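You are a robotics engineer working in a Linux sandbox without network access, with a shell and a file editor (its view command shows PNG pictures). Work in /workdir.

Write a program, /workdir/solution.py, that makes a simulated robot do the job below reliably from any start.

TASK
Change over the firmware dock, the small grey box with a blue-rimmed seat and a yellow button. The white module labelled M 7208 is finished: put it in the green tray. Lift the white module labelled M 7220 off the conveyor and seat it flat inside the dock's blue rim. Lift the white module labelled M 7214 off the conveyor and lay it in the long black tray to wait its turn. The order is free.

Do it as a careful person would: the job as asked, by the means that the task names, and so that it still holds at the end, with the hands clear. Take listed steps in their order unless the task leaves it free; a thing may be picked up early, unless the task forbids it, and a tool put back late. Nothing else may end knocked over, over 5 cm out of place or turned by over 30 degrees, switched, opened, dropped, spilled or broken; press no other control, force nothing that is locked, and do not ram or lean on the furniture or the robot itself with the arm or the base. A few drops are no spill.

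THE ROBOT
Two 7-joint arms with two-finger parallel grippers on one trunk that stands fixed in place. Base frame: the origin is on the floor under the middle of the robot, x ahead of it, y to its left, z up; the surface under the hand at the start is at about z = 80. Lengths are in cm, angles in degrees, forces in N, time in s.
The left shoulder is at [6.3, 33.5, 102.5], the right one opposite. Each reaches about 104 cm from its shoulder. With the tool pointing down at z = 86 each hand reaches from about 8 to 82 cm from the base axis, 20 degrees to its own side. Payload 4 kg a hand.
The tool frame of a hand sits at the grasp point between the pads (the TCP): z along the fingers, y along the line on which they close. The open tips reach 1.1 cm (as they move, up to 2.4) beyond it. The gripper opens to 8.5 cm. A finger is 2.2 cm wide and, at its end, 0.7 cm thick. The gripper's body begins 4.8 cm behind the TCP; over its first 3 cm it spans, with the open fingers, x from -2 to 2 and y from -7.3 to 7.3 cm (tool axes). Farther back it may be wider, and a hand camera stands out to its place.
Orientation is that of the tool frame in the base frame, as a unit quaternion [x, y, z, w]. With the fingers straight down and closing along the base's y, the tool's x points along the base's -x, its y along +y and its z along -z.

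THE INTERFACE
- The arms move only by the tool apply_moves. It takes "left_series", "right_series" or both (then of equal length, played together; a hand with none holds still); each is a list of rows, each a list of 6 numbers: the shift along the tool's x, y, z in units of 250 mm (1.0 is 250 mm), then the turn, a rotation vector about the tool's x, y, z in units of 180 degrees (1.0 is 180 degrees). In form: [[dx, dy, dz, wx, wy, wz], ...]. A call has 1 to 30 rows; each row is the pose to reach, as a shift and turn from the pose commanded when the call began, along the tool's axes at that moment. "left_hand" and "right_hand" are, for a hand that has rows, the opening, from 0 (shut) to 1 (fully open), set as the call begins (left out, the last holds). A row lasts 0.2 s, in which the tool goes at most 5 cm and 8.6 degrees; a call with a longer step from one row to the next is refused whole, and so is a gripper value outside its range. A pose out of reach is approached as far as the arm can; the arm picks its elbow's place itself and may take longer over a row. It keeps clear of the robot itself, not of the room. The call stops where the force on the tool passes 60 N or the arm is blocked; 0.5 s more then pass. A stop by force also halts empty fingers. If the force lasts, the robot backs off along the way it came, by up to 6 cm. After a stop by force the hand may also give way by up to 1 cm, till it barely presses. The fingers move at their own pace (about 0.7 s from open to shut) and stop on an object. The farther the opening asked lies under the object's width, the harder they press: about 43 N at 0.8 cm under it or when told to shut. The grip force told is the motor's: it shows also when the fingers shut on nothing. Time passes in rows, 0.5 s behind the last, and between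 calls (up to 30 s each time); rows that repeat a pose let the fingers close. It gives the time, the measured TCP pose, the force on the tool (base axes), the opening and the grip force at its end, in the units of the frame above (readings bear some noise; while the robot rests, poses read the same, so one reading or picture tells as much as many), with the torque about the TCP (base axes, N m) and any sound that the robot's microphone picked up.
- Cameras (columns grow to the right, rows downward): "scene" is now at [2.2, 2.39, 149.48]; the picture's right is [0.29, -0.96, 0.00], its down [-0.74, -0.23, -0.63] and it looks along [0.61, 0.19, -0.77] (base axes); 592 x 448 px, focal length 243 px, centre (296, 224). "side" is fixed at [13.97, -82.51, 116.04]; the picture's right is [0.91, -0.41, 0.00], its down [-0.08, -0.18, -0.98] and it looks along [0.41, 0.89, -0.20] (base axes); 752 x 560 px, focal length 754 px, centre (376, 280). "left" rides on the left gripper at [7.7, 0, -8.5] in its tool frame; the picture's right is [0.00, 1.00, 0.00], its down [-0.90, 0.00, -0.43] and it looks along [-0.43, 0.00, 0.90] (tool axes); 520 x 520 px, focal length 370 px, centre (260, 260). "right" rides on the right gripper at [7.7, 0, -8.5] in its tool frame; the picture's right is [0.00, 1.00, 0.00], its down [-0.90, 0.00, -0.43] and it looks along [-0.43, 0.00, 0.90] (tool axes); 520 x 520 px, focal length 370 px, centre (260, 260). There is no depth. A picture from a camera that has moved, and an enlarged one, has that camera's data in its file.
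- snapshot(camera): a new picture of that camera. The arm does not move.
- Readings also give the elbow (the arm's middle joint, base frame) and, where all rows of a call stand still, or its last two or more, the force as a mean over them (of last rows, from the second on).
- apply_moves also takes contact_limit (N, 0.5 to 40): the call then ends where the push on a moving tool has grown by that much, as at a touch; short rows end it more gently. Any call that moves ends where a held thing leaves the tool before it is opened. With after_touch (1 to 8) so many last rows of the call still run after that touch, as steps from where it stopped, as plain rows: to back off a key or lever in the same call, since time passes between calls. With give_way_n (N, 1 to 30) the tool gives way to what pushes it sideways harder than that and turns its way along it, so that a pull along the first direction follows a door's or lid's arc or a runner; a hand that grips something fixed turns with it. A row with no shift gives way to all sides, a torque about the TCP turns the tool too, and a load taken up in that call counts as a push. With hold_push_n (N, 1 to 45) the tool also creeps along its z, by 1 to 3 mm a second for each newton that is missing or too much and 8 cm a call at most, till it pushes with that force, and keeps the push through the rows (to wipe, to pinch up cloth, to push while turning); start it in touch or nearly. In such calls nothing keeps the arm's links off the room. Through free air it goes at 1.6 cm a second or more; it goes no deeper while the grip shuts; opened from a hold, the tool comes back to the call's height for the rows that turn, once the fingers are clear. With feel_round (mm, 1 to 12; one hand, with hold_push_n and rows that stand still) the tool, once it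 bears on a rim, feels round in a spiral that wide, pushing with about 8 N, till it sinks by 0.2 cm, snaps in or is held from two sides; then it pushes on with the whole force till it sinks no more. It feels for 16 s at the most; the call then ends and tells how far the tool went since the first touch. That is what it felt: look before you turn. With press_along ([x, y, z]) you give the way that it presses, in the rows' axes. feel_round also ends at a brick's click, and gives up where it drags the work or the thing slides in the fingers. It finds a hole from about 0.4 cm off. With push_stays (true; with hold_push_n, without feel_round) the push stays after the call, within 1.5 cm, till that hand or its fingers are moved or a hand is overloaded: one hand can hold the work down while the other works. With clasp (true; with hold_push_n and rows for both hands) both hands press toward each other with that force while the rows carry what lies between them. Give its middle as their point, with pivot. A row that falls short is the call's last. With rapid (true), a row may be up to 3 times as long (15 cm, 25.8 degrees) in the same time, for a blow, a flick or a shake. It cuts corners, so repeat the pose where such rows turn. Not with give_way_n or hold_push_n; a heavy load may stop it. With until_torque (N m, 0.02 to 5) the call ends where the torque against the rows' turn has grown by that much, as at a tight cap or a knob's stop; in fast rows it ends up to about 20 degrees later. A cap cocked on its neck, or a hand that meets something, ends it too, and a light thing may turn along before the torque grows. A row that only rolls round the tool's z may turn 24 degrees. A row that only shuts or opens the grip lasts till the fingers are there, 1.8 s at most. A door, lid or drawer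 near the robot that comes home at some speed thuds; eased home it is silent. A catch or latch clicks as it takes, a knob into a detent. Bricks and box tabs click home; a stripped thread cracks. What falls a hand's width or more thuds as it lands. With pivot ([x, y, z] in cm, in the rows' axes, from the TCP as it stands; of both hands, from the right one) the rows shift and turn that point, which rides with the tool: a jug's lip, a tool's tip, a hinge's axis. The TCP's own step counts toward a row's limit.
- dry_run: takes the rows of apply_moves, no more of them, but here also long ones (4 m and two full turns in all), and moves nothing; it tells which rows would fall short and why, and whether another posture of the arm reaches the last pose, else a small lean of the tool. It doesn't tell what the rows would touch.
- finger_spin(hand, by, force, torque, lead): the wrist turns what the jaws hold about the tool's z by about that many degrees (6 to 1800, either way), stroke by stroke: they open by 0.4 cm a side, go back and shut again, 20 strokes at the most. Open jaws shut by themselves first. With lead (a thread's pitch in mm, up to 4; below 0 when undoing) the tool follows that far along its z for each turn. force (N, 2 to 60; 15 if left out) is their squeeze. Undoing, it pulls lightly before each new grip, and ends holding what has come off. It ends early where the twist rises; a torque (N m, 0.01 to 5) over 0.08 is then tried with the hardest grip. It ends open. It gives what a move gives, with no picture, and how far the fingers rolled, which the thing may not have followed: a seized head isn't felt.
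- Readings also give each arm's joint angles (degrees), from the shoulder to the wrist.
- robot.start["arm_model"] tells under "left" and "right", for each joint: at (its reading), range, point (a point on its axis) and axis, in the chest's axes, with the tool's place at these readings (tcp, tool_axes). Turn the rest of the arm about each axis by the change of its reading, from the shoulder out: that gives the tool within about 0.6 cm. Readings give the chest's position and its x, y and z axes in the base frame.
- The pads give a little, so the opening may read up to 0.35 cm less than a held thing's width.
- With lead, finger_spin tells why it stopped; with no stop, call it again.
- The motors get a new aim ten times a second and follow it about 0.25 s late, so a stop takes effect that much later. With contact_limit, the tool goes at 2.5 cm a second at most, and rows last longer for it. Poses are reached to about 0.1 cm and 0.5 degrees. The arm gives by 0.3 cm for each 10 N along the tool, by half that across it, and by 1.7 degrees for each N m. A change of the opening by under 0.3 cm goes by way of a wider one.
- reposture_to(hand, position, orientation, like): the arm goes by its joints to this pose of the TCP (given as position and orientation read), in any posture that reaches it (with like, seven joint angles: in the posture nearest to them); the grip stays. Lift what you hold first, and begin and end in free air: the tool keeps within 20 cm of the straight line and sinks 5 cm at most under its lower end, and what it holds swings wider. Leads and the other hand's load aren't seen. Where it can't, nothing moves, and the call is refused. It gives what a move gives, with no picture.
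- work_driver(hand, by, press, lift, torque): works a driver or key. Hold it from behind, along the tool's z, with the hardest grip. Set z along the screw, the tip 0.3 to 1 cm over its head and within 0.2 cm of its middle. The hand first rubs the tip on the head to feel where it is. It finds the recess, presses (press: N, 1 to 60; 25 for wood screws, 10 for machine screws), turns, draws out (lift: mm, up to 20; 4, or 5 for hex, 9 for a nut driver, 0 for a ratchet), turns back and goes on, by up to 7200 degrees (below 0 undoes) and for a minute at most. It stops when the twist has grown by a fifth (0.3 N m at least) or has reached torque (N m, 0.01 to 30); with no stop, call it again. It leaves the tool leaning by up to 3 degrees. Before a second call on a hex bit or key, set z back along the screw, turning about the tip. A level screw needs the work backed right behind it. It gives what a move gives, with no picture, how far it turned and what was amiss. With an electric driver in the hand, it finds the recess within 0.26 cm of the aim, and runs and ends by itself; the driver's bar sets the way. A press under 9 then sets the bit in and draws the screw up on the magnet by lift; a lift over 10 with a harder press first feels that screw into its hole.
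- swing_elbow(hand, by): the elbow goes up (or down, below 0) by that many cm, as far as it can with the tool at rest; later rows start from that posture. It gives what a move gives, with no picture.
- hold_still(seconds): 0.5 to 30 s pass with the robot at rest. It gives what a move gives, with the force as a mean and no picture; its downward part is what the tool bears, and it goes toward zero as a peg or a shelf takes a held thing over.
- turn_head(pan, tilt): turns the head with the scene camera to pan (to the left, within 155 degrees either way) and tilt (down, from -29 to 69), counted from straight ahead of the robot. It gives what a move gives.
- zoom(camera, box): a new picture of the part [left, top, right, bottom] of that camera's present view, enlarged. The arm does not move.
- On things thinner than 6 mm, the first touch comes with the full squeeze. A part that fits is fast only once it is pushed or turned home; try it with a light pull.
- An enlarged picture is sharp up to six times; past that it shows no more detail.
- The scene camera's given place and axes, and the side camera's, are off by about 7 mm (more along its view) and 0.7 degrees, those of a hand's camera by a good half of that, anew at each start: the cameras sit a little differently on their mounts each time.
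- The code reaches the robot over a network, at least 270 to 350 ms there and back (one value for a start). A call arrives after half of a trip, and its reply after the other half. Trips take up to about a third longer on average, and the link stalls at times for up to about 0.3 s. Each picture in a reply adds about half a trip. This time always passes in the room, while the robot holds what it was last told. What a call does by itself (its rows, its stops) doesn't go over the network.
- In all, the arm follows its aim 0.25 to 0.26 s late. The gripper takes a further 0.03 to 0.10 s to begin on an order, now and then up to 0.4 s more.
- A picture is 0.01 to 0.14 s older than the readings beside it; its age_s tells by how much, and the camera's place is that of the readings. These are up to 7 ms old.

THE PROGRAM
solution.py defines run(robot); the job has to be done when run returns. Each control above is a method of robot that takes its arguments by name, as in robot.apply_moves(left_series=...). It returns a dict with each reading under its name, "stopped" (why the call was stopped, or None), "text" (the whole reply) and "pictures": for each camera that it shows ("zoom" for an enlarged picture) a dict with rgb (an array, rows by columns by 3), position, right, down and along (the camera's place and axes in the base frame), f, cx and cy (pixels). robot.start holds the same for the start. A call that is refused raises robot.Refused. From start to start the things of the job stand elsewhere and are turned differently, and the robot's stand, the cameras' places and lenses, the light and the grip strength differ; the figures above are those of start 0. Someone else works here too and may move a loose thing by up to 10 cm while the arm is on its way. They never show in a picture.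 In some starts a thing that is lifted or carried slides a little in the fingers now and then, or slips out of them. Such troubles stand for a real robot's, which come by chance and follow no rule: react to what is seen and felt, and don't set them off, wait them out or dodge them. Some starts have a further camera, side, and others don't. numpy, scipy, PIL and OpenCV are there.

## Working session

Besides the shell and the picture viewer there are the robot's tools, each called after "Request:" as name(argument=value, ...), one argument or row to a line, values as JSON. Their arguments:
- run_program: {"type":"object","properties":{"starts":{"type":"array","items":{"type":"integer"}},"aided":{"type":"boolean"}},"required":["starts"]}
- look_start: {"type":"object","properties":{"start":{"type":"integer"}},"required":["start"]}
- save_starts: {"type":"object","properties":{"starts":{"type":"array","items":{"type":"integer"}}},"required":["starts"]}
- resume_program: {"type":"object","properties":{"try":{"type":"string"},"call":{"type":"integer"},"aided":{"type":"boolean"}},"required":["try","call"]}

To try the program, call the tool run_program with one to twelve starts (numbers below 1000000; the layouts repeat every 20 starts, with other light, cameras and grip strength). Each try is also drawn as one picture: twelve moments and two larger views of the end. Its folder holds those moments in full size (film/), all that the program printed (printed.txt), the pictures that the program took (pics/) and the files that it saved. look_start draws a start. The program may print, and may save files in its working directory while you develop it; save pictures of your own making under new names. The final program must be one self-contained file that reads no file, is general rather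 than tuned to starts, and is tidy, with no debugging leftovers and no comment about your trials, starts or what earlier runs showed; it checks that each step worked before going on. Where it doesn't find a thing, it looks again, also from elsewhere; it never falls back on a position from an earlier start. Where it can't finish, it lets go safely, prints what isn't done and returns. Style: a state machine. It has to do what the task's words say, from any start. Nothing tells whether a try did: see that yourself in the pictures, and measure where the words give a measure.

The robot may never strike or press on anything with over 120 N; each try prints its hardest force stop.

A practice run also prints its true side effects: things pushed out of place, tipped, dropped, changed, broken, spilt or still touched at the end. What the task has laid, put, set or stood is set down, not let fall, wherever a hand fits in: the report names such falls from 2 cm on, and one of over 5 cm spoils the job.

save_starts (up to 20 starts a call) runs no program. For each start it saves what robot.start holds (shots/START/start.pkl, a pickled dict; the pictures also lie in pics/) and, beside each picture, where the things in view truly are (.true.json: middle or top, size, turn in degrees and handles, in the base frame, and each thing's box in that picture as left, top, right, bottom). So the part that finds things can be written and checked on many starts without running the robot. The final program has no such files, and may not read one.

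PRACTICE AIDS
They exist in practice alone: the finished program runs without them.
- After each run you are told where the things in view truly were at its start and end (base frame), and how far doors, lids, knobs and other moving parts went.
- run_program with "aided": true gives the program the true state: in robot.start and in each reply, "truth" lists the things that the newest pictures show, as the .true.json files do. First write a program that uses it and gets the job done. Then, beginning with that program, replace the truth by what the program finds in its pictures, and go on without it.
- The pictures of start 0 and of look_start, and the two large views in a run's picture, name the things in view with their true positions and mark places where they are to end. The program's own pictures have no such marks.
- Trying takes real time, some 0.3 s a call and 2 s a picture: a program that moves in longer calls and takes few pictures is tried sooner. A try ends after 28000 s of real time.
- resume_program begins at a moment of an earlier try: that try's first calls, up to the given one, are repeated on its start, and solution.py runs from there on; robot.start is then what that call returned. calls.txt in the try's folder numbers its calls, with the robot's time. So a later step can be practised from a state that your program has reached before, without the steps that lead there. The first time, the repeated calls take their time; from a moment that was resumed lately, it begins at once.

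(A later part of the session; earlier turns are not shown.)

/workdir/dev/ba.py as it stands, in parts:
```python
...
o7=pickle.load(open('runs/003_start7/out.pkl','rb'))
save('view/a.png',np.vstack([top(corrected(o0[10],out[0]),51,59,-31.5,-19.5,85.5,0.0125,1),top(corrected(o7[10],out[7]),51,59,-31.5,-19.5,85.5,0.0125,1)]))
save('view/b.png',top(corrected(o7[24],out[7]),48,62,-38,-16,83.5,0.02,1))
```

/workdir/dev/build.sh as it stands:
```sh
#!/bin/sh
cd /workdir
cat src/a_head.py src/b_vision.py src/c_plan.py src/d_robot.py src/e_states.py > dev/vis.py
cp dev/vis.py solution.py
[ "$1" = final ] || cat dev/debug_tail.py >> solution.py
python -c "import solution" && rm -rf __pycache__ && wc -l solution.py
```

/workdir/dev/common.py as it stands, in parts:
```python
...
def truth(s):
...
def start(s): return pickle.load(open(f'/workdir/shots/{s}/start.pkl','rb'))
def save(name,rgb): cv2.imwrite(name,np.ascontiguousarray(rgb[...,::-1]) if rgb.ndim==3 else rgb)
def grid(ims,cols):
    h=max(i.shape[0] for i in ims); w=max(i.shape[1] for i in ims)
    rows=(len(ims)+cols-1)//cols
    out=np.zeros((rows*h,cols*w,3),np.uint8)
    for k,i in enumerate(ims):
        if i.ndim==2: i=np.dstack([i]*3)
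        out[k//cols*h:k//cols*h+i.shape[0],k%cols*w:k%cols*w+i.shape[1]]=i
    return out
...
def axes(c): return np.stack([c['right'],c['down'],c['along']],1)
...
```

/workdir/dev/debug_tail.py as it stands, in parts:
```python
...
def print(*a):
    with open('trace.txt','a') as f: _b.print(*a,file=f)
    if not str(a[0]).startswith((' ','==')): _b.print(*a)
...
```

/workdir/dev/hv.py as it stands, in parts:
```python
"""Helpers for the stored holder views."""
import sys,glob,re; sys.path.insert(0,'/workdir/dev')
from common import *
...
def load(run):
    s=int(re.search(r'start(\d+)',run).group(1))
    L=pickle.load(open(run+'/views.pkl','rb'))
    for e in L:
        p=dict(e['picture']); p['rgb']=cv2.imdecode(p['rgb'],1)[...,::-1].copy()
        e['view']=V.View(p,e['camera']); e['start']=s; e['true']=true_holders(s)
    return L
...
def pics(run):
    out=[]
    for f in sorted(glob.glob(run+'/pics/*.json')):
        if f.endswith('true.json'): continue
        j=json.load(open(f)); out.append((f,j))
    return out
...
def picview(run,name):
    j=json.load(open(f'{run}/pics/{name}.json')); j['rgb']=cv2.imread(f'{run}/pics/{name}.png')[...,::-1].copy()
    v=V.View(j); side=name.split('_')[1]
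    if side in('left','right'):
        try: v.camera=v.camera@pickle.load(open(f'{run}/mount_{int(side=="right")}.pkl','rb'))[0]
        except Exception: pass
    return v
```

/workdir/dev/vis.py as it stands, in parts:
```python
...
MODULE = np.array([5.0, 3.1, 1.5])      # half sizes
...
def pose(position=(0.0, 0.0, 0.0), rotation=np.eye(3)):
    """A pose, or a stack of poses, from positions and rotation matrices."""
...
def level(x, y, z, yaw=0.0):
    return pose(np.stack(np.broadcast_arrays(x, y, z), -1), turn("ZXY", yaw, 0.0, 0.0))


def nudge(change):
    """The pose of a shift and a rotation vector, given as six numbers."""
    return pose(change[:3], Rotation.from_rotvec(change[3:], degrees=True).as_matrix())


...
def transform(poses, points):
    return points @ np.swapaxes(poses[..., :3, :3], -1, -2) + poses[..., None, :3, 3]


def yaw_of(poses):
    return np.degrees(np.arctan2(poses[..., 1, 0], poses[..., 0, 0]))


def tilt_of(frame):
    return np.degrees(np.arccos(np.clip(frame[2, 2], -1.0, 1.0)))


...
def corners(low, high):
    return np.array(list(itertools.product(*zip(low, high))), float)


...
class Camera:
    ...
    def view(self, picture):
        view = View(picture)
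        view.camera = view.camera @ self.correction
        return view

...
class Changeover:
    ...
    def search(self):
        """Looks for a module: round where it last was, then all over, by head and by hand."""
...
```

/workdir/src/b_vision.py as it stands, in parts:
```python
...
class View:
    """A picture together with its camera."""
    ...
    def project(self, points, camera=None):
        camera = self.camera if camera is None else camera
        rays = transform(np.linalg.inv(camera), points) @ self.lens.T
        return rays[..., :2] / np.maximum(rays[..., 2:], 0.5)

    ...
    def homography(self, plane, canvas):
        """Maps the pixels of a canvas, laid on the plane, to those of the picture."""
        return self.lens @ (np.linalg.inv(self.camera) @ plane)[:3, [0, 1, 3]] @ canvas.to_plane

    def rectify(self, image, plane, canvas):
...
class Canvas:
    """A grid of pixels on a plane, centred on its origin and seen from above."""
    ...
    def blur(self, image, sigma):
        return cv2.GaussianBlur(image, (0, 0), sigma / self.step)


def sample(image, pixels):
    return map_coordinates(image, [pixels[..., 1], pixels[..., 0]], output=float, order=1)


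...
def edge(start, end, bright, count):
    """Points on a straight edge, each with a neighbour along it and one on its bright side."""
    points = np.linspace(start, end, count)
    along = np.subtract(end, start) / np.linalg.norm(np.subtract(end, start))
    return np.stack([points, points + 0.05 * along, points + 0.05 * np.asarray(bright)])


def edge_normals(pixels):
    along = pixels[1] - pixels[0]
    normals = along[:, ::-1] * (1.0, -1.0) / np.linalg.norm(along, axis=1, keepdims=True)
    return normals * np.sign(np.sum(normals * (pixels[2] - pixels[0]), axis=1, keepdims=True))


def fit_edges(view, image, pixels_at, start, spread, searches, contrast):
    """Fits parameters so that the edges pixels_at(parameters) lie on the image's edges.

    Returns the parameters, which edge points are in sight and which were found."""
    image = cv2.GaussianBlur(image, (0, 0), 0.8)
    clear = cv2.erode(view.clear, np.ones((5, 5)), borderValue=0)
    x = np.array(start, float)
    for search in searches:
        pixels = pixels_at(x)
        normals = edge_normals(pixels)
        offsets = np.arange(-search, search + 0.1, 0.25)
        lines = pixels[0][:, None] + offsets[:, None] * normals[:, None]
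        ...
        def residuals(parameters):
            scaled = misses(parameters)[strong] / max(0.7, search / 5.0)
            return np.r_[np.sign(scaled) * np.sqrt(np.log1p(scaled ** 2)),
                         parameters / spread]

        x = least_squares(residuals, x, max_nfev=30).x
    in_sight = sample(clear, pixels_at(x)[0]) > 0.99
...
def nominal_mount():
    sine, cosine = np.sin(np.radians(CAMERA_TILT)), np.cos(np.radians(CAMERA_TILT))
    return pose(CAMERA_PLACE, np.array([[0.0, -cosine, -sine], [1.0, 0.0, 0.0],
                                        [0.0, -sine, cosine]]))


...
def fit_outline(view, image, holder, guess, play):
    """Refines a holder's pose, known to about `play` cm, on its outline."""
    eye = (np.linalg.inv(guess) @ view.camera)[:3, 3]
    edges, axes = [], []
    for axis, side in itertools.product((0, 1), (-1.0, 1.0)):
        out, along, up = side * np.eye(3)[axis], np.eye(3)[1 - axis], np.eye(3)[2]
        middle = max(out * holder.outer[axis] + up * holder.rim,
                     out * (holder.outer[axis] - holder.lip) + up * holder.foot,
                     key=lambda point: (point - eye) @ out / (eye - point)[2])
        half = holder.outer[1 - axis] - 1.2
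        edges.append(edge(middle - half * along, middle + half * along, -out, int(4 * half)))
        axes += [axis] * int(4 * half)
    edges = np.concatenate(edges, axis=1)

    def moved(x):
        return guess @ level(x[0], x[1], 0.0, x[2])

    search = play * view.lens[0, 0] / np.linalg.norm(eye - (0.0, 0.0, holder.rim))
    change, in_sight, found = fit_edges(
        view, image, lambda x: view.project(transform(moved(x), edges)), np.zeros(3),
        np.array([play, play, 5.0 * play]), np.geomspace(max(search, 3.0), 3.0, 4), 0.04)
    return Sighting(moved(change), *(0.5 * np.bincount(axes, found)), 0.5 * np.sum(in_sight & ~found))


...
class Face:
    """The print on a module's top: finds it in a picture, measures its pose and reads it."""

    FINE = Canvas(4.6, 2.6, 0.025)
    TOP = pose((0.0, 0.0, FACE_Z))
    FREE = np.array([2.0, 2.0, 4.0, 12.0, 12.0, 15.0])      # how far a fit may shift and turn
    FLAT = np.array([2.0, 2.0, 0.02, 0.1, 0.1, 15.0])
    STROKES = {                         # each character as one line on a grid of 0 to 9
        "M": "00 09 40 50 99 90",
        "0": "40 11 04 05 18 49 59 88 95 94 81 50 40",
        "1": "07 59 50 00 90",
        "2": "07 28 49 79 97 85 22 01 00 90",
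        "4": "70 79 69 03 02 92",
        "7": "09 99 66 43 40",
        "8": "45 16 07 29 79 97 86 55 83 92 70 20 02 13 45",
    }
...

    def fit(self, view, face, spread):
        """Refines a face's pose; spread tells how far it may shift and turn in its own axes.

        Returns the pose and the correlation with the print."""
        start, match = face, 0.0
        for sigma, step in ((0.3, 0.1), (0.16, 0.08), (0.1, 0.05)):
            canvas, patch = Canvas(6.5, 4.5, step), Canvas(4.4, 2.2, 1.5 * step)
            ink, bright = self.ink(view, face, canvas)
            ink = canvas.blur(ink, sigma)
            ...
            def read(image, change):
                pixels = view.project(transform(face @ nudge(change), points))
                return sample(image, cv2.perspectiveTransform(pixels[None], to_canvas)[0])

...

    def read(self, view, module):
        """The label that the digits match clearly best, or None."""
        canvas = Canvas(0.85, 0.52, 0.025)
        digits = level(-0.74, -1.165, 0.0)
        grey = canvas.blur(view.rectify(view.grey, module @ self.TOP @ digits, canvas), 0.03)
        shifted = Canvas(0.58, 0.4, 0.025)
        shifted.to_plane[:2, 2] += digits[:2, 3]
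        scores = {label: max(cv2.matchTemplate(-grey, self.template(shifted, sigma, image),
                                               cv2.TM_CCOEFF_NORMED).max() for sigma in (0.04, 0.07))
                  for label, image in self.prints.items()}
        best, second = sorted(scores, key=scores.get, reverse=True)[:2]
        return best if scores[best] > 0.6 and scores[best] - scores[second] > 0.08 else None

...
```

```bash
cd /workdir; cat > dev/summ.py <<'E'
import sys,re
for run in sys.argv[1:]:
    L=open(run+'/trace.txt').read().split('\n'); out=[]; state=''; plan=''
    for i,l in enumerate(L):
        if l.startswith('=='):
            state=l.split()[1]
            if state=='grasp': out.append('G['+plan+']')
            elif state not in('choose','prepare','survey','gauge_dock','finish','carry','release'): out.append({'approach':'a','set_down':'S','verify':'v','final_check':'F'}.get(state,state.upper()))
        elif 'make_plan' in l:
            m=re.search(r'(\d{4})->(\w)[a-z ]*? (l|r)(?:eft|ight) cost ([\d.]+) at \[.*?\] \[(.*?)\] w \S+ skew (\S+)',l)
            if m: plan=f"{m[1][2:]}>{m[2]} {m[3]} c{m[4]} {','.join(x.rstrip('.') for x in m[5].split()[1:])} k{m[6]}"
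            else: out.append('NOPLAN')
        elif l.startswith('Setback'): out.append('!'+l[9:32]+'!')
        elif 'would fall short' in l: out.append('d')
        elif 'reposture_to' in l and state not in('prepare','approach','final_check','finish','search'): out.append('R')
        elif state=='grasp' and 'apply_moves' in l and ' n=1 ' in l:
            w=float(re.search(r' w=([\d.]+)',l)[1])
            if w<7.5: out.append('w%.2f'%w)
        elif state=='grasp' and 'stopped in row' in l: out.append('touch')
    print(run[5:],' '.join(out))
E
python dev/summ.py runs/006_*; grep sight_modules runs/006_start46/trace.txt | head -2
```

```text
006_start41 a G[08>g r c2.3 0,-0 k0] w6.19 S v a G[20>d r c5.5 0,45 k-5] touch a G[20>d r c6.2 0,45 k-10] w6.68 S d d d d !it found no way there; ! RECOVER S d d d d !it found no way there; ! RECOVER S d d d d !it found no way there; ! RECOVER S d d d d !it found no way there; ! RECOVER S d d d d !it found no way there; ! RECOVER S d d d d !it found no way there; ! RECOVER S d d d d !it found no way there; ! RECOVER S d d d d !it found no way there; ! RECOVER S d d d d !it found no way there; ! RECOVER S d d d d !it found no way there; ! RECOVER S d d d d !it found no way there; ! RECOVER S d d d d !it found no way there; ! RECOVER S d d d d !it found no way there; ! RECOVER S d d d d !it found no way there; ! RECOVER S d d d d !it found no way there; ! RECOVER !the right hand fell sho! RECOVER !the right hand fell sho! RECOVER !the right hand fell sho! RECOVER !the right hand fell sho! RECOVER !the right hand fell sho! RECOVER !the right hand fell sho! ABANDON a G[14>b l c3.0 0,45 k0] w6.17 d d d d !it found no way there; ! RECOVER d d d d R S v F
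006_start42 a G[08>g l c3.1 0,25 k0] w6.17 d d d d R S v a G[20>b l c3.6 0,58 k0] w6.19 S a G[20>d r c2.8 0,-0 k0] w6.20 S v a G[14>b r c4.0 0,45 k0] w6.20 S v F
006_start43 a SEARCH a G[08>g r c2.9 0,25 k0] w6.22 d d d d R S !the module is not to be! RECOVER S !the module is not to be! RECOVER S S v a G[20>d r c3.3 0,25 k0] w6.24 S v a G[14>b l c3.9 0,52 k0] w6.19 S v F
006_start44 a G[08>g r c2.4 0,15 k0] w6.21 S v a G[20>d r c4.1 -0,45 k0] w6.21 S v a G[14>b l c1.1 0,25 k0] w6.19 S v F
006_start45 a G[08>g r c4.1 0,35 k0] w6.20 S v a G[08>g r c2.8 0,45 k0] w6.17 S v a G[20>d l c5.1 0,45 k5] w6.40 S v a G[14>b r c2.6 0,35 k0] a a G[14>b r c1.4 0,25 k0] w6.18 S v F
006_start46 a G[08>g r c2.9 0,25 k0] w6.19 S v NOPLAN NOPLAN NOPLAN F
006_start47 a G[08>g r c3.0 0,15 k0] w6.23 S v a a G[20>d r c10.9 8,35 k-15] w6.83 !the fingers did not shu! RECOVER R a G[20>d r c10.6 8,35 k-15] w6.83 !the fingers did not shu! RECOVER R a a G[20>d l c8.0 -8,35 k0] touch a a G[20>d l c3.9 0,35 k0] w6.20 S v a G[14>b l c1.4 0,35 k0] w6.21 S v F
006_start48 a G[08>g l c4.4 0,35 k0] w6.21 d d d d R S v a G[20>d r c6.6 0,58 k-10] w6.46 S v a G[14>b l c3.4 0,35 k0] w6.20 S v F
006_start50 a G[08>g l c4.1 0,25 k0] w6.22 S v a G[20>b l c2.7 0,35 k5] w6.38 touch !the module has slipped ! RECOVER SEARCH a G[20>b l c3.4 -6,36 k5] w6.46 touch !the module has slipped ! RECOVER SEARCH a G[20>b l c2.2 -0,35 k0] w6.20 S a G[20>d r c2.8 0,-0 k0] w6.20 S v a G[14>b l c4.2 0,52 k0] w6.20 S v F
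006_start51 a G[08>g r c3.4 0,25 k0] w6.21 S v a G[20>d r c3.8 0,25 k0] w6.23 S v NOPLAN F
006_start52 a G[08>g r c2.8 0,15 k0] w6.17 S v a G[20>d r c4.0 -0,45 k0] a a G[20>d r c6.6 0,52 k-10] w6.65 S a G[20>d r c2.8 0,-0 k0] w6.22 S d d d d R v a G[14>b r c2.7 0,35 k0] w6.20 S S v F
006_start60 a G[08>g r c4.0 0,25 k0] w6.24 S v a G[20>d l c4.2 0,52 k0] w6.21 S v a G[14>b l c1.4 0,15 k0] w6.20 S v F
   sight_modules {'7208': '(53.61 -24.81 84.00 yaw -90.5 tilt 0.0)'} 1.0s
   sight_modules {'7214': '(83.36 5.80 89.58 yaw 150.4 tilt 0.4)', '7220': '(81.15 -4.90 89.05 yaw -8.4 tilt 0.4)'} 3.1s
```

```bash
cd /workdir; f(){ grep -v "face fit" runs/006_start$1/trace.txt | sed -e 's/np.float64//g' -e 's/ j=\[[^]]*\]//' | cut -c1-215; }; echo 50; f 50 | awk '/M 7208 lies/{f=1} f' | grep -B8 -A8 "^Setback" | grep -v "^==\|snapshot\|dry_run\|hold_still" | head -40; echo 45; f 45 | grep -A14 -m1 "== release" | grep -v "^==\|snapshot"; f 45 | grep -B4 -m1 "== release"
```

```text
50
   [46] apply_moves t=120.5 left n=1 [ 76.16  20.16 101.91] [-75.1  -0.2  34.9] w=7.7 F=[-0.3, 0.3, 0.4] e=125 
   [47] apply_moves t=121.8 left n=1 [ 76.15  20.13 101.95] [-75.1  -0.1  35. ] w=8.52 F=[0.2, 0.6, -0.5] e=125 
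   [48] apply_moves t=123.5 left n=4 [77.01 16.78 96.56] [-75.2   0.3  35.1] w=8.52 F=[-0.3, 0.7, 0.9] e=124 
   [49] apply_moves t=125.9 left n=8 [77.03 16.85 93.04] [-75.3  -0.3  34.9] w=8.52 F=[-0.4, -0.2, 0.2] e=123 
   find_again (77.13 15.84 91.46 yaw 99.9 tilt 1.8) expected (77.20 15.75 91.50 yaw 99.8 tilt 0.0) 0.3s
   [51] apply_moves t=128.3 left n=1 [76.99 16.81 93.07] [-75.3  -0.3  34.9] w=6.38 F=[-1.0, 0.2, 1.0] e=123 
   [52] apply_moves t=130.5 left n=8 [76.56 18.81 99.55] [-75.3  -0.3  34.9] w=5.05 F=[-0.5, 1.0, -0.2] e=124 stopped in row 8 (left hand): the held thing left the tool; the commanded pose is now the measured one
Setback: the module has slipped out of the fingers
   [54] apply_moves t=133.4 left n=1 [76.57 18.75 99.63] [-75.3  -0.3  34.9] w=8.49 F=[0.6, -0.1, -0.2] e=124 
   [56] apply_moves t=136.4 left n=7 [ 69.66  31.43 112.8 ] [-75.    8.6  39.6] w=8.49 F=[-0.4, -0.5, 0.2] e=133 
   sight_modules {'7214': '(92.26 9.50 91.50 yaw -44.0 tilt 0.0)', '7220': '(77.35 15.68 91.50 yaw 104.6 tilt 0.0)'} 5.0s
--
   [61] apply_moves t=152.5 left n=2 [ 76.36  20.34 102.49] [-70.4  -6.1  36. ] w=8.49 F=[-0.3, 0.0, 0.2] e=123 
   [62] apply_moves t=154.2 left n=4 [77.17 16.85 97.14] [-70.5  -6.   36. ] w=8.49 F=[-0.2, 1.7, 0.1] e=122 
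   [63] apply_moves t=156.5 left n=7 [77.05 16.76 93.65] [-69.9  -6.1  36. ] w=8.49 F=[-1.2, 0.2, -0.5] e=122 
   find_again (77.25 15.85 91.48 yaw 104.8 tilt 1.6) expected (77.15 15.72 91.60 yaw 104.8 tilt 6.1) 0.2s
   [65] apply_moves t=158.8 left n=1 [77.05 16.75 93.64] [-69.9  -6.1  36. ] w=6.46 F=[-0.3, 0.7, 0.0] e=122 
   [66] apply_moves t=161.7 left n=8 [ 76.33  20.21 102.53] [-69.9  -6.   35.9] w=5.04 F=[0.4, -0.5, 0.8] e=124 stopped in row 8 (left hand): the held thing left the tool; the commanded pose is now the measured one
Setback: the module has slipped out of the fingers
   [68] apply_moves t=164.6 left n=1 [ 76.33  20.2  102.5 ] [-69.9  -6.   35.9] w=8.51 F=[0.5, 0.6, -0.1] e=124 
   [70] apply_moves t=167.1 left n=6 [ 70.21  33.49 112.76] [-70.2   2.5  41. ] w=8.51 F=[0.2, 0.1, -0.3] e=132 
   sight_modules {'7214': '(92.28 9.48 91.50 yaw -44.0 tilt 0.0)', '7220': '(77.25 17.12 91.50 yaw 104.3 tilt 0.0)'} 6.5s
45
   [35] apply_moves t=98.2 right n=1 [28.85 36.86 84.  ] [137.8  -0.7  35.6] w=7.72 F=[0.1, 0.7, -0.2] e=118 
   [36] apply_moves t=100.7 right n=8 [31.46 34.33 92.89] [137.8  -0.7  35.6] w=7.72 F=[-0.5, -0.1, -0.2] e=122 
   sight_modules {'7208': '(28.18 37.78 82.03 yaw -42.1 tilt 7.9)'} 0.7s
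   sight_holder green tray ((12.5), (20.0), (0.0)) (28.62 38.14 0.00 yaw 48.2 tilt 0.0) 2.8s
   make_plan 7208->green tray right cost 2.8 at [29.02 36.66 83.99] [138.  -8.  48.] w 7.7 skew 0 1.1s
   [38] dry_run t=100.7 every row is in reach
   [39] apply_moves t=108.0 right n=3 [31.94 33.36 92.09] [137.7  -7.5  47.9] w=7.72 F=[-0.7, -0.3, -0.2] e=122 
   sight_modules {'7208': '(28.09 37.60 81.90 yaw -42.2 tilt 0.0)'} 1.3s
   make_plan 7208->green tray right cost 2.8 at [29.04 36.74 83.94] [138.   0.  45.] w 7.7 skew 0 1.7s
   [32] apply_moves t=94.1 right n=6 [28.89 36.91 84.45] [137.9  -0.8  35.7] w=6.2 F=[0.4, -0.4, -1.1] e=118 
   [33] apply_moves t=96.1 right n=8 [28.8  36.87 84.02] [137.8  -0.7  35.6] w=6.2 F=[-0.4, -1.1, 0.8] e=118 stopped in row 6 (right hand): the force on the tool changed by as much as was asked; the commanded pose n
   [34] snapshot t=96.1 right 
   find_again (28.09 37.58 81.99 yaw -42.1 tilt 0.5) expected (28.08 37.58 81.97 yaw -42.1 tilt 0.3) 0.4s
== release 7208 green tray
```

```bash
cd /workdir; f(){ cat runs/006_start$1/trace.txt | sed -e 's/np.float64//g' -e 's/ j=\[[^]]*\]//' | cut -c1-190; }; echo 43; f 43 | head -42 | grep -v "reposture\|mount\|turn_head"| tail -24; f 43 | grep -B9 -A6 -m1 "^Setback" 
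```

```text
43
      face fit (75.95 -1.06 93.06 yaw -156.3 tilt 0.3) match 0.94 flat
      face fit (92.31 -0.86 93.06 yaw 134.2 tilt 0.3) match 0.93 flat
   sight_modules {'7220': '(75.95 -1.06 91.50 yaw -156.3 tilt 0.0)', '7214': '(92.31 -0.86 91.50 yaw 134.2 tilt 0.0)'} 3.1s
== choose None None
== gauge_dock None None
   [7] dry_run t=22.1 every row is in reach
   [8] apply_moves t=37.9 right n=7 [ 37.46 -51.74 103.65] [-30.5  -0.1   4.9] w=8.51 F=[0.2, 0.7, 0.0] e=144 
   [9] apply_moves t=40.2 right n=7 [ 53.01 -41.35  95.22] [ 0.   0.2 10.1] w=8.51 F=[-0.5, 0.2, 0.6] e=141 
   [10] snapshot t=40.2 right 
   sight_holder dock ((14.0), (22.0), (0.0)) (59.98 -40.56 0.00 yaw -90.0 tilt 0.0) 0.5s
== choose None None
   make_plan 7208->green tray right cost 3.1 at [ 58.93 -40.81  86.09] [-91.   0.  25.] w 7.7 skew 0 2.1s
== approach 7208 None
   [11] dry_run t=40.2 every row is in reach
   [12] apply_moves t=46.3 right n=8 [ 55.94 -40.    95.19] [-45.3   0.   17.7] w=8.51 F=[0.7, -0.3, 0.9] e=141 
   [13] apply_moves t=48.7 right n=8 [ 58.96 -38.24  95.51] [-90.7  -0.   24.8] w=8.51 F=[-0.3, -0.1, -0.4] e=136 
   [14] snapshot t=48.7 right 
      face fit (59.94 -40.64 85.59 yaw -90.2 tilt 2.8) match 0.70 
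   sight_modules {} 2.1s
== search 7208 None
   [15] dry_run t=48.7 every row is in reach
   [16] apply_moves t=53.6 right n=5 [ 59.03 -32.77 108.88] [-90.5   0.1  24.8] w=8.51 F=[0.8, 0.6, -0.9] e=138 
   [17] snapshot t=53.6 right 
   sight_modules {} 6.8s
   [45] apply_moves t=126.4 right n=5 [34.44 29.89 87.51] [126.2  -3.5  45.6] w=6.22 F=[-0.8, -0.1, -1.0] e=126 
   [46] apply_moves t=128.7 right n=6 [34.58 29.9  85.52] [126.2  -3.7  45.9] w=6.22 F=[0.8, -0.9, 0.5] e=125 stopped in row 6 (right hand): the force on the tool changed by as much as was a
   [47] snapshot t=128.7 right 
      face fit (33.93 30.74 84.18 yaw 126.1 tilt 9.6) match 0.74 
      face fit (33.93 30.74 84.19 yaw 126.1 tilt 9.7) match 0.74 
      face fit (33.94 30.74 84.17 yaw 126.0 tilt 9.4) match 0.74 
      face fit (33.96 30.72 84.25 yaw 125.4 tilt 21.1) match 0.71 
      face fit (33.94 30.75 84.15 yaw 126.0 tilt 9.2) match 0.74 
   find_again None expected (33.83 30.86 83.17 yaw 126.2 tilt 0.1) 2.5s
Setback: the module is not to be seen in the fingers
== recover 7208 green tray
   [48] hold_still t=133.0 
   [49] apply_moves t=134.2 right n=2 [34.61 29.85 88.46] [126.2  -3.8  45.8] w=6.22 F=[0.0, -0.2, -1.3] e=127 
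== carry 7208 green tray
   [50] snapshot t=134.2 right 
      face fit (34.00 30.58 88.24 yaw 127.6 tilt 19.8) match 0.94 
```

```bash
cd /workdir; ls runs/006_start43/pics/*.png | sed 's/.*\///' | tr '\n' ' '; grep -n "find_again\|plan_placement\|sight_holder green\|stopped" runs/006_start43/trace.txt | sed 's/np.float64//g' | cut -c1-170 | head -32;  python - <<'E'
import sys; sys.path.insert(0,'/workdir/dev')
from hv import *
fs=[f for f in sorted(glob.glob('runs/006_start43/pics/*_right.png'))][2:14]
ims=[]
for f in fs:
    im=cv2.resize(cv2.imread(f)[...,::-1],(390,390),interpolation=cv2.INTER_AREA).copy(); cv2.putText(im,f[-13:-10],(5,15),0,.5,(255,0,255),1); ims.append(im)
save('view/a.png',grid(ims,4))
E
```

```text
000_left.png 000_right.png 000_scene.png 000_side.png 006_scene.png 007_zoom.png 009_zoom.png 014_right.png 019_right.png 023_right.png 027_scene.png 028_zoom.png 033_right.png 041_right.png 044_right.png 054_right.png 058_right.png 061_right.png 065_right.png 068_right.png 072_right.png 076_right.png 078_right.png 081_right.png 085_right.png 088_right.png 092_right.png 097_right.png 100_right.png 105_right.png 110_right.png 113_right.png 118_right.png 122_right.png 126_right.png 134_left.png 140_left.png 143_left.png 148_left.png 150_left.png 155_left.png 158_left.png 162_scene.png 163_zoom.png 164_zoom.png 165_zoom.png 10:   sight_holder green tray ((24.5), (21.5), (0.0)) (32.76 30.91 0.00 yaw -53.8 tilt 0.0) 3.0s
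70:   find_again (59.98 -40.50 84.01 yaw -90.4 tilt 2.7) expected (59.93 -40.62 84.00 yaw -90.3 tilt 0.0) 0.4s
76:   find_again (59.84 -38.01 93.43 yaw -90.4 tilt 2.4) expected (59.90 -38.00 93.43 yaw -90.2 tilt 0.2) 0.4s
77:   plan_placement green tray module (32.76 30.91 81.90 yaw 126.2 tilt 0.0) tool [126.  -1.  27.] 0.0s
87:   find_again (38.08 22.89 94.97 yaw 125.8 tilt 18.3) expected (37.93 23.45 95.50 yaw 126.3 tilt 0.4) 0.5s
88:   sight_holder green tray ((11.5), (16.0), (1.0)) (33.81 30.89 0.00 yaw -54.1 tilt 0.0) 1.9s
89:   plan_placement green tray module (33.81 30.89 81.90 yaw 125.9 tilt 0.0) tool [126.  -3.  45.] 0.0s
95:   find_again (36.27 27.33 90.33 yaw 126.1 tilt 0.8) expected (36.37 27.24 90.31 yaw 125.7 tilt 0.2) 0.4s
96:   sight_holder green tray ((10.0), (9.0), (0.0)) (33.81 30.87 0.00 yaw -53.8 tilt 0.0) 0.9s
97:   plan_placement green tray module (33.81 30.87 81.90 yaw 126.2 tilt 0.0) tool [126.  -4.  46.] 0.0s
99:   [46] apply_moves t=128.7 right n=6 [34.58 29.9  85.52] [126.2  -3.7  45.9] w=6.22 F=[0.8, -0.9, 0.5] j=[ 40  57 -14  71 -45  50 110] e=125 stopped in row 6 (right h
106:   find_again None expected (33.83 30.86 83.17 yaw 126.2 tilt 0.1) 2.5s
114:   find_again (33.77 31.05 86.78 yaw 127.6 tilt 19.8) expected (33.86 30.80 86.11 yaw 126.2 tilt 0.1) 0.2s
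115:   plan_placement green tray module (33.81 30.87 81.90 yaw 126.2 tilt 0.0) tool [126.  -0.  26.] 0.0s
120:   find_again (39.49 23.00 95.31 yaw 125.8 tilt 19.3) expected (39.20 23.52 95.77 yaw 126.4 tilt 0.2) 0.3s
121:   sight_holder green tray ((10.5), (21.0), (0.0)) (33.78 30.89 0.00 yaw -54.0 tilt 0.0) 1.7s
122:   plan_placement green tray module (33.78 30.89 81.90 yaw 126.0 tilt 0.0) tool [126.  -3.  45.] 0.0s
132:   find_again (35.88 27.36 90.11 yaw 126.1 tilt 3.2) expected (36.01 27.37 90.21 yaw 125.8 tilt 0.2) 1.9s
133:   sight_holder green tray ((10.5), (8.5), (0.0)) (33.82 30.86 0.00 yaw -53.8 tilt 0.0) 0.8s
134:   plan_placement green tray module (33.82 30.86 81.90 yaw 126.2 tilt 0.0) tool [126.  -5.  44.] 0.0s
136:   [58] apply_moves t=149.1 right n=6 [34.55 30.03 85.48] [126.1  -5.5  44.2] w=6.22 F=[-0.4, 0.5, -0.4] j=[ 41  56 -15  72 -43  47 110] e=126 stopped in row 6 (right
139:   find_again (33.77 31.21 83.76 yaw 127.8 tilt 18.5) expected (33.89 30.87 83.03 yaw 126.0 tilt 0.2) 0.2s
147:   find_again None expected (35.91 27.63 92.00 yaw 127.8 tilt 18.4) 1.6s
155:   find_again (35.86 27.54 95.16 yaw 127.8 tilt 17.9) expected (35.84 27.57 95.19 yaw 127.8 tilt 18.5) 0.3s
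156:   plan_placement green tray module (33.82 30.86 81.90 yaw 126.2 tilt 0.0) tool [126.  -1.  27.] 0.0s
161:   find_again (39.01 22.68 94.99 yaw 125.5 tilt 18.8) expected (38.79 23.13 95.56 yaw 126.2 tilt 0.3) 0.3s
162:   sight_holder green tray ((11.0), (21.0), (0.0)) (33.82 30.90 0.00 yaw -54.0 tilt 0.0) 1.6s
163:   plan_placement green tray module (33.82 30.90 81.90 yaw 126.0 tilt 0.0) tool [126.  -3.  45.] 0.0s
169:   find_again (36.18 27.65 90.90 yaw 127.4 tilt 18.6) expected (36.28 27.43 90.17 yaw 125.8 tilt 0.1) 0.2s
170:   sight_holder green tray ((0.5), (9.5), (1.0)) (33.67 31.11 0.00 yaw -53.8 tilt 0.0) 0.8s
171:   plan_placement green tray module (33.67 31.11 81.90 yaw 126.2 tilt 0.0) tool [126.  -1.  27.] 0.0s
177:   find_again (35.06 28.83 91.23 yaw 126.5 tilt 0.3) expected (35.13 28.75 91.17 yaw 126.6 tilt 0.1) 0.2s
```

View /workdir/view/a.png

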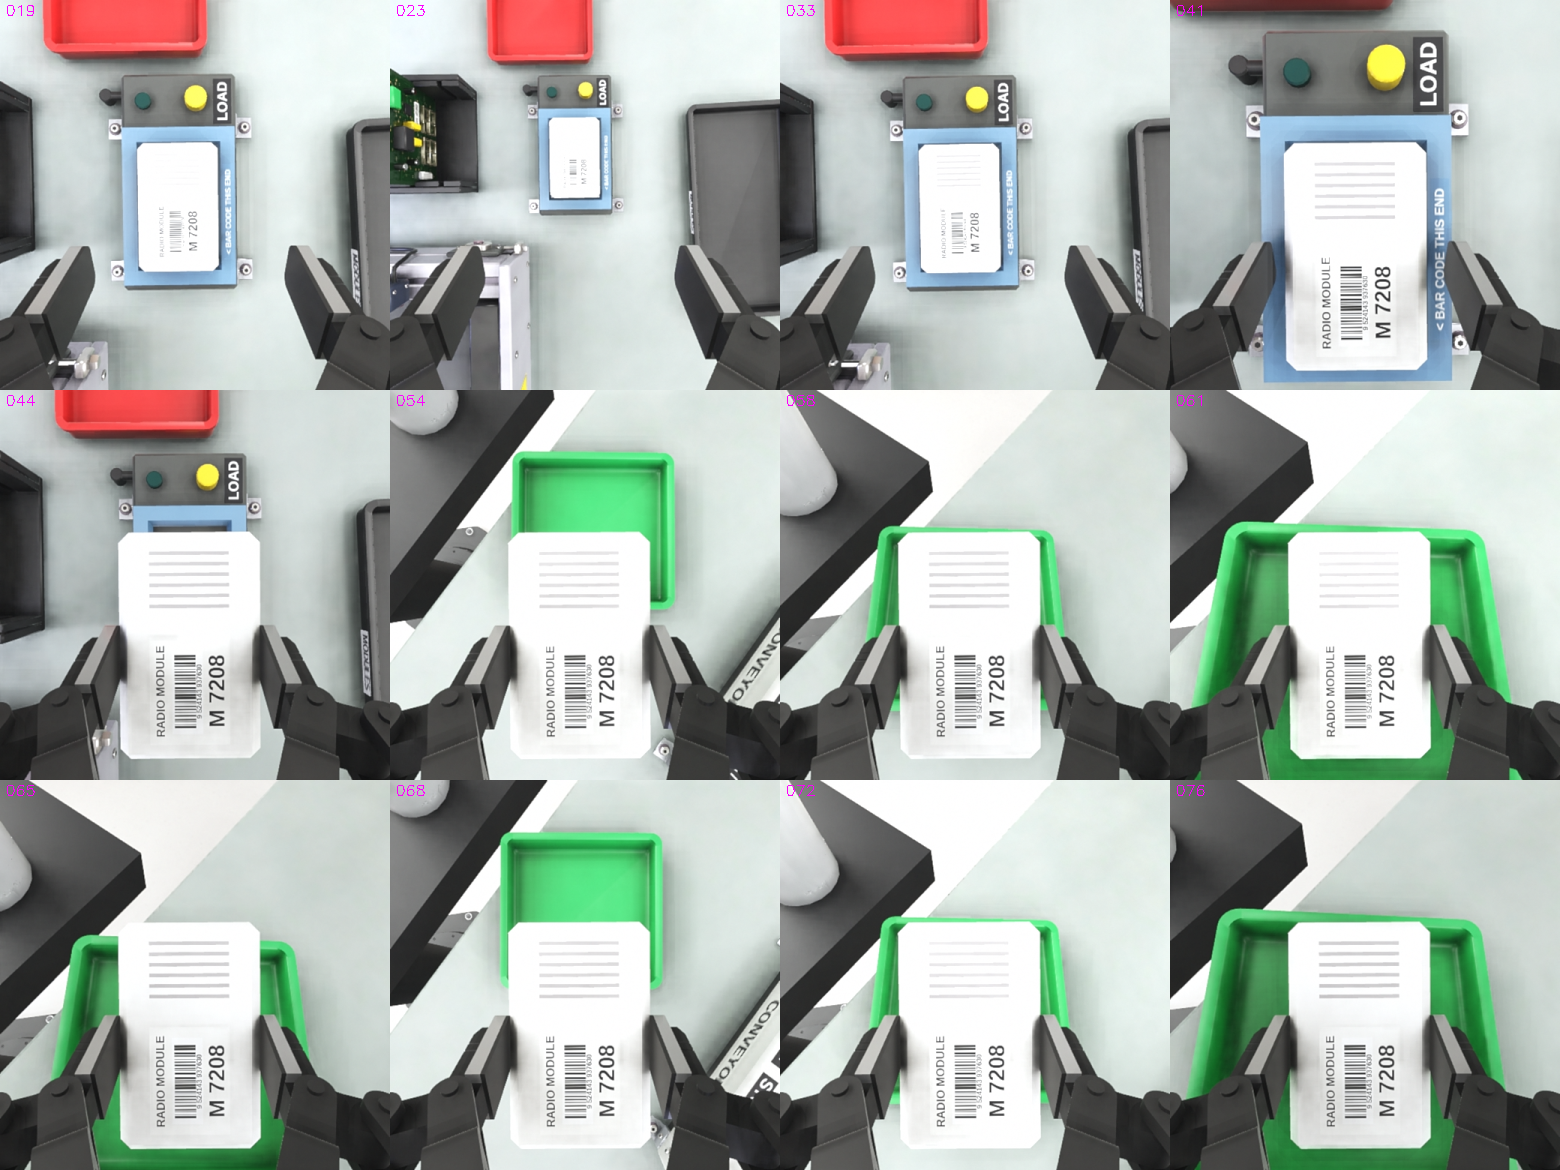

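```bash
cd /workdir; cat >> dev/hv.py <<'E'
def true_modules(s): return [V.level(*o['centre'],o['yaw']) for o in truth(s%20) if o['name']=='radio module']
def tool_of(run,name):
    j=json.load(open(f'{run}/pics/{name}.json'))
    return V.pose(j['position'],np.column_stack([j[k] for k in('right','down','along')]))@np.linalg.inv(V.nominal_mount())
E
python - <<'E'
import sys; sys.path.insert(0,'/workdir/dev')
from hv import *
F=V.Face(); ims=[]
for run,n,idx in (('005_start22','121_right',None),('005_start29','047_right',0),('005_start29','047_right',1),('005_start34','049_right',1),('005_start22','056_left',None),('005_start40','058_left',None)):
    s=int(run[-2:]); v=picview('/workdir/runs/'+run,n)
    ms=[m for m in true_modules(s) if m[2,3]>90]; ms.sort(key=lambda m:np.linalg.norm(v.project(m[None,:3,3])[0]-260)); m=ms[idx or 0]
    f,q=F.fit(v,m@F.TOP,F.FLAT); print(q,f[:3,3],(np.linalg.inv(f)@v.camera)[:3,3])
    c=V.Canvas(6.5,4.5,.025); im=v.rectify(v.rgb,f,c).astype(np.uint8)
    for x in(-5,5): im[::6,int(round((x+6.5)/.025))]=(255,0,0)
    for y in(-3.1,3.1): im[int(round((4.5-y)/.025)),::6]=(255,0,0)
    ims.append(im)
save('view/a.png',grid(ims,3))
E
```

```text
0.9644738025903068 [75.25  3.98 93.06] [-1.6   0.05 11.85]
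0.9732752973370463 [87.37 -2.93 93.05] [-7.02  3.79 19.91]
0.939260977700916 [80.96 16.03 93.06] [20.02 15.26 19.94]
0.9636916286950988 [74.75  2.11 93.04] [-10.82   2.98  21.6 ]
0.9620243135622439 [95.99 14.55 93.06] [10.8  -0.12 19.65]
0.9704679772403931 [89.98 -2.99 93.06] [-2.84  0.14 11.48]
```

View /workdir/view/a.png

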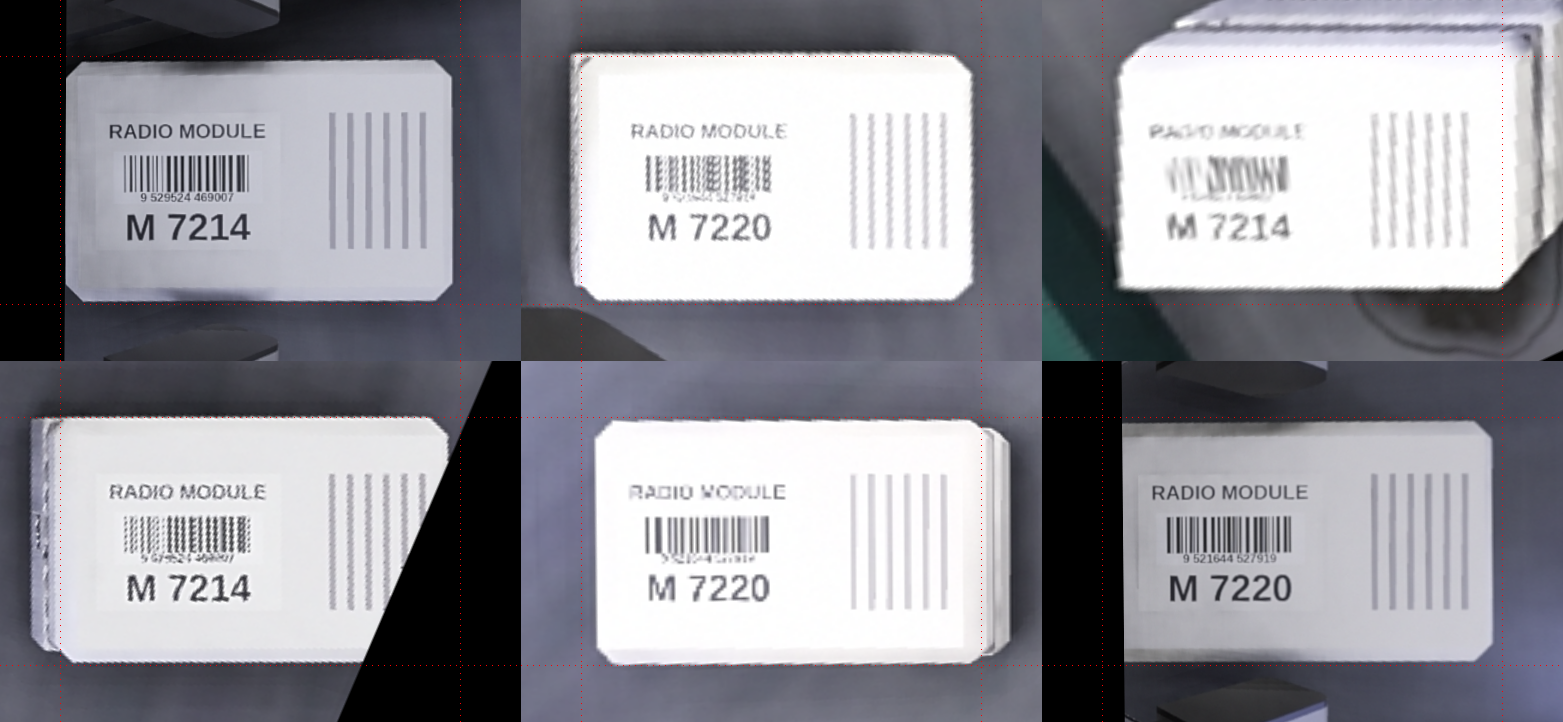

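```bash
cd /workdir; cp dev/vis.py dev/vis_old.py; cat > dev/ed.py <<'E'
def edit(p,pairs):
    s=open(p).read()
    for a,b in pairs:
        assert s.count(a)==1,(p,a,s.count(a))
        s=s.replace(a,b)
    open(p,'w').write(s)
def between(p,a,b,new):
    s=open(p).read(); i=s.index(a); j=s.index(b,i) if b else len(s); open(p,'w').write(s[:i]+new+s[j:])
E
python - <<'E'
import sys; sys.path.insert(0,'dev')
from ed import *
p='src/b_vision.py'
edit(p,[('''def fit_edges(view, image, pixels_at, start, spread, searches, contrast):
    """Fits parameters so that the edges pixels_at(parameters) lie on the image's edges.

    Returns''','''def fit_edges(view, image, pixels_at, start, spread, searches, contrast, further=lambda x: ()):
    """Fits parameters so that the edges pixels_at(parameters) lie on the image's edges,
    and any further residuals are small.

    Returns'''),
('''                         parameters / spread]

        x = least_squares(residuals, x, max_nfev=30).x''','''                         parameters / spread, further(parameters)]

        x = least_squares(residuals, x, x_scale="jac", max_nfev=25, ftol=1e-5).x'''),
('''def edge_normals(pixels):''','''def silhouette(eye, profile, inset):
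    """The edges that bound a rectangular body as the eye sees it, and the axis that each faces.

    The profile lists the body's half sizes at a few heights. Axes count from 1, with a sign."""
    edges, facing = [], []
    for axis, side in itertools.product((0, 1), (-1, 1)):
        out, along = side * np.eye(3)[axis], np.eye(3)[1 - axis]
        middle = max((out * half_size[axis] + (0.0, 0.0, height) for half_size, height in profile),
                     key=lambda point: (point - eye) @ out / abs(eye - point)[2])
        half = profile[0][0][1 - axis] - inset
        edges.append(edge(middle - half * along, middle + half * along, -out, int(4 * half)))
        facing += [out] * int(4 * half)
    return np.concatenate(edges, axis=1), np.array(facing)


def edge_normals(pixels):''')])
edit(p,[('''and the axis that each faces.

    The profile lists the body's half sizes at a few heights. Axes count from 1, with a sign."""''','''and the way each point faces.

    The profile lists the body's half sizes at a few heights. The points are 0.5 cm apart."""''')])
between(p,'''    edges, axes = [], []''','''    def moved(x):''','''    profile = ((holder.outer, holder.rim), (np.subtract(holder.outer, holder.lip), holder.foot))
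    edges, facing = silhouette(eye, profile, 1.2)

''')
edit(p,[("*(0.5 * np.bincount(axes, found))","*(0.5 * found @ abs(facing[:, :2]))")])
between(p,'    def fit(self, view, face, spread)','    def read(self','''    def comparison(self, view, face, sigma):
        """A function that gives the picture's difference from the print, for poses near this one.

        None if too little of the face is white. The vents may be paler than the label."""
        step = sigma / 3.0 + 0.02
        canvas, patch = Canvas(6.5, 4.5, step), Canvas(4.4, 2.2, 1.5 * step)
        ink, bright = self.ink(view, face, canvas)
        ink = canvas.blur(ink, sigma)
        points = np.dstack([patch.x, patch.y, 0.0 * patch.x]).reshape(-1, 3)
        to_canvas = np.linalg.inv(view.homography(face, canvas))

        def read(image, place):
            pixels = view.project(transform(place, points))
            return sample(image, cv2.perspectiveTransform(pixels[None], to_canvas)[0])

        def normalised(values):
            values = values[usable] - values[usable].mean()
            return values / (np.linalg.norm(values) + 1e-6)

        usable, vents = read(canvas.blur(bright, 0.2), face) > 0.9, points[:, 0] > 1.0
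        if usable.mean() < 0.55:
            return None
        template, seen = self.template(patch, sigma).ravel(), read(ink, face)
        gains = [np.std(seen[part]) / np.std(template[part]) if part.sum() > 30 else 1.0
                 for part in (usable & vents, usable & ~vents)]
        template = normalised(np.where(vents, np.clip(gains[0] / (gains[1] + 1e-6), 0.1, 1.5), 1.0) * template)
        return lambda place: normalised(read(ink, place)) - template

    def fit(self, view, face, spread):
        """Refines a face's pose on the print and on the module's outline; spread tells how far
        it may shift and turn in its own axes. Returns the pose and the correlation with the print."""
        change, match = np.zeros(6), 0.0
        for sigma, play, contrast in ((0.3, 0.3, np.inf), (0.22, 1.0, 5.0), (0.16, 0.4, 5.0), (0.1, 0.15, 5.0)):
            difference = self.comparison(view, face @ nudge(change), sigma)
            if difference is None:
                return face, 0.0
            eye = (np.linalg.inv(face @ nudge(change)) @ view.camera)[:3, 3]
            edges, facing = silhouette(eye, self.BEVEL, 0.7)
            edges = edges[:, np.sum((eye - edges[0]) * facing, axis=1) < 0.5]
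            change, _, _ = fit_edges(
                view, view.grey, lambda x: view.project(transform(face @ nudge(x), edges)), change,
                spread, [max(play * view.lens[0, 0] / np.linalg.norm(eye), 3.0)], contrast,
                lambda x: 25.0 * difference(face @ nudge(x)))
            match = 1.0 - 0.5 * np.sum(difference(face @ nudge(change)) ** 2)
        return face @ nudge(change), match

''')
edit(p,[('''    STROKES = {''','''    BEVEL = ((MODULE[:2], -0.37), (MODULE[:2] - 0.35, -0.03))
    STROKES = {''')])
E
dev/build.sh
cat > dev/t_face.py <<'E'
"""Fits every module at its true start pose in every stored hand picture, and the held one in the hand."""
import sys,time,importlib,re; sys.path.insert(0,'/workdir/dev')
from hv import *
from multiprocessing import Pool
W=importlib.import_module(sys.argv[1]); F=W.Face(); rng=np.random.default_rng(0)
def one(run):
    s=int(re.search(r'start(\d+)',run)[1]); out=[]
    for f,j in pics(run):
        n=f.split('/')[-1][:-5]
        if n[:3]=='000' or n[4:] not in('left','right'): continue
        v0=picview(run,n); v=W.View(v0.picture,v0.camera); tool=tool_of(run,n)
        for m in true_modules(s):
            P=V.transform(m,V.corners(-V.MODULE,V.MODULE)); px=v.project(P); d=np.linalg.norm(m[:3,3]-v.camera[:3,3])
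            if (px<0).any() or (px>520).any() or d>42 or V.transform(np.linalg.inv(v.camera),P)[:,2].min()<3: continue
            t=time.process_time()
            g=m@V.level(*rng.normal(0,.15,2),rng.normal(0,.7),rng.normal(0,3))
            r,q=F.fit(v,g@F.TOP,F.FREE); D=np.linalg.inv(m)@r@np.linalg.inv(F.TOP)
            if q>0.55 and np.hypot(D[0,3],D[1,3])<1.2 and abs(D[2,3])<3: out.append((s,int(n[:3]),d,q,*D[:3,3],V.tilt_of(D),V.yaw_of(D),time.process_time()-t))
    return out
if __name__=='__main__':
    R=np.array(sum(Pool(2).map(one,sys.argv[2:]),[]))
    for lo,hi in((0,16),(16,27),(27,45)):
        r=R[(R[:,2]>lo)&(R[:,2]<=hi)]; print(lo,hi,len(r),'match',np.percentile(r[:,3],[0,5,50]),'xy',np.percentile(np.hypot(r[:,4],r[:,5]),[50,95,100]),'z',np.percentile(r[:,6],[0,5,50,95,100]),'tilt',np.percentile(r[:,7],[50,95,100]),'t %.2f'%r[:,9].mean())
    print(R[(R[:,7]>4.5)|(R[:,3]<.8)|(abs(R[:,6])>.7)][:,:9])
E
python dev/t_face.py vis_old runs/006_* | head -3;  python dev/t_face.py vis runs/006_*
```

```text
1591 solution.py
0 16 28 match [0.66 0.87 0.96] xy [0.07 0.19 0.6 ] z [-0.43 -0.12  0.01  0.12  0.14] tilt [ 0.85  2.54 28.3 ] t 0.77
16 27 62 match [0.7  0.92 0.96] xy [0.1  0.23 0.34] z [-0.2  -0.13  0.01  0.18  0.23] tilt [1.85 5.7  6.24] t 0.71
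27 45 11 match [0.58 0.75 0.95] xy [0.14 0.7  0.9 ] z [-0.49 -0.32  0.03  0.83  1.57] tilt [ 0.65 15.77 27.8 ] t 0.76
0 16 27 match [0.93 0.94 0.96] xy [0.07 0.15 0.17] z [-0.13 -0.09 -0.02  0.09  0.12] tilt [0.83 1.91 2.35] t 0.67
16 27 62 match [0.92 0.93 0.96] xy [0.09 0.2  0.23] z [-0.06 -0.05  0.04  0.16  0.21] tilt [1.1  1.96 2.24] t 0.67
27 45 10 match [0.69 0.74 0.95] xy [0.27 0.33 0.36] z [-0.18 -0.18 -0.09  0.36  0.41] tilt [ 0.75 16.78 27.68] t 0.84
[[43.   23.   36.39  0.79  0.2  -0.15  0.41  3.46 -0.44]
 [48.   76.   31.05  0.69  0.15  0.04 -0.04 27.68 -3.24]]
```

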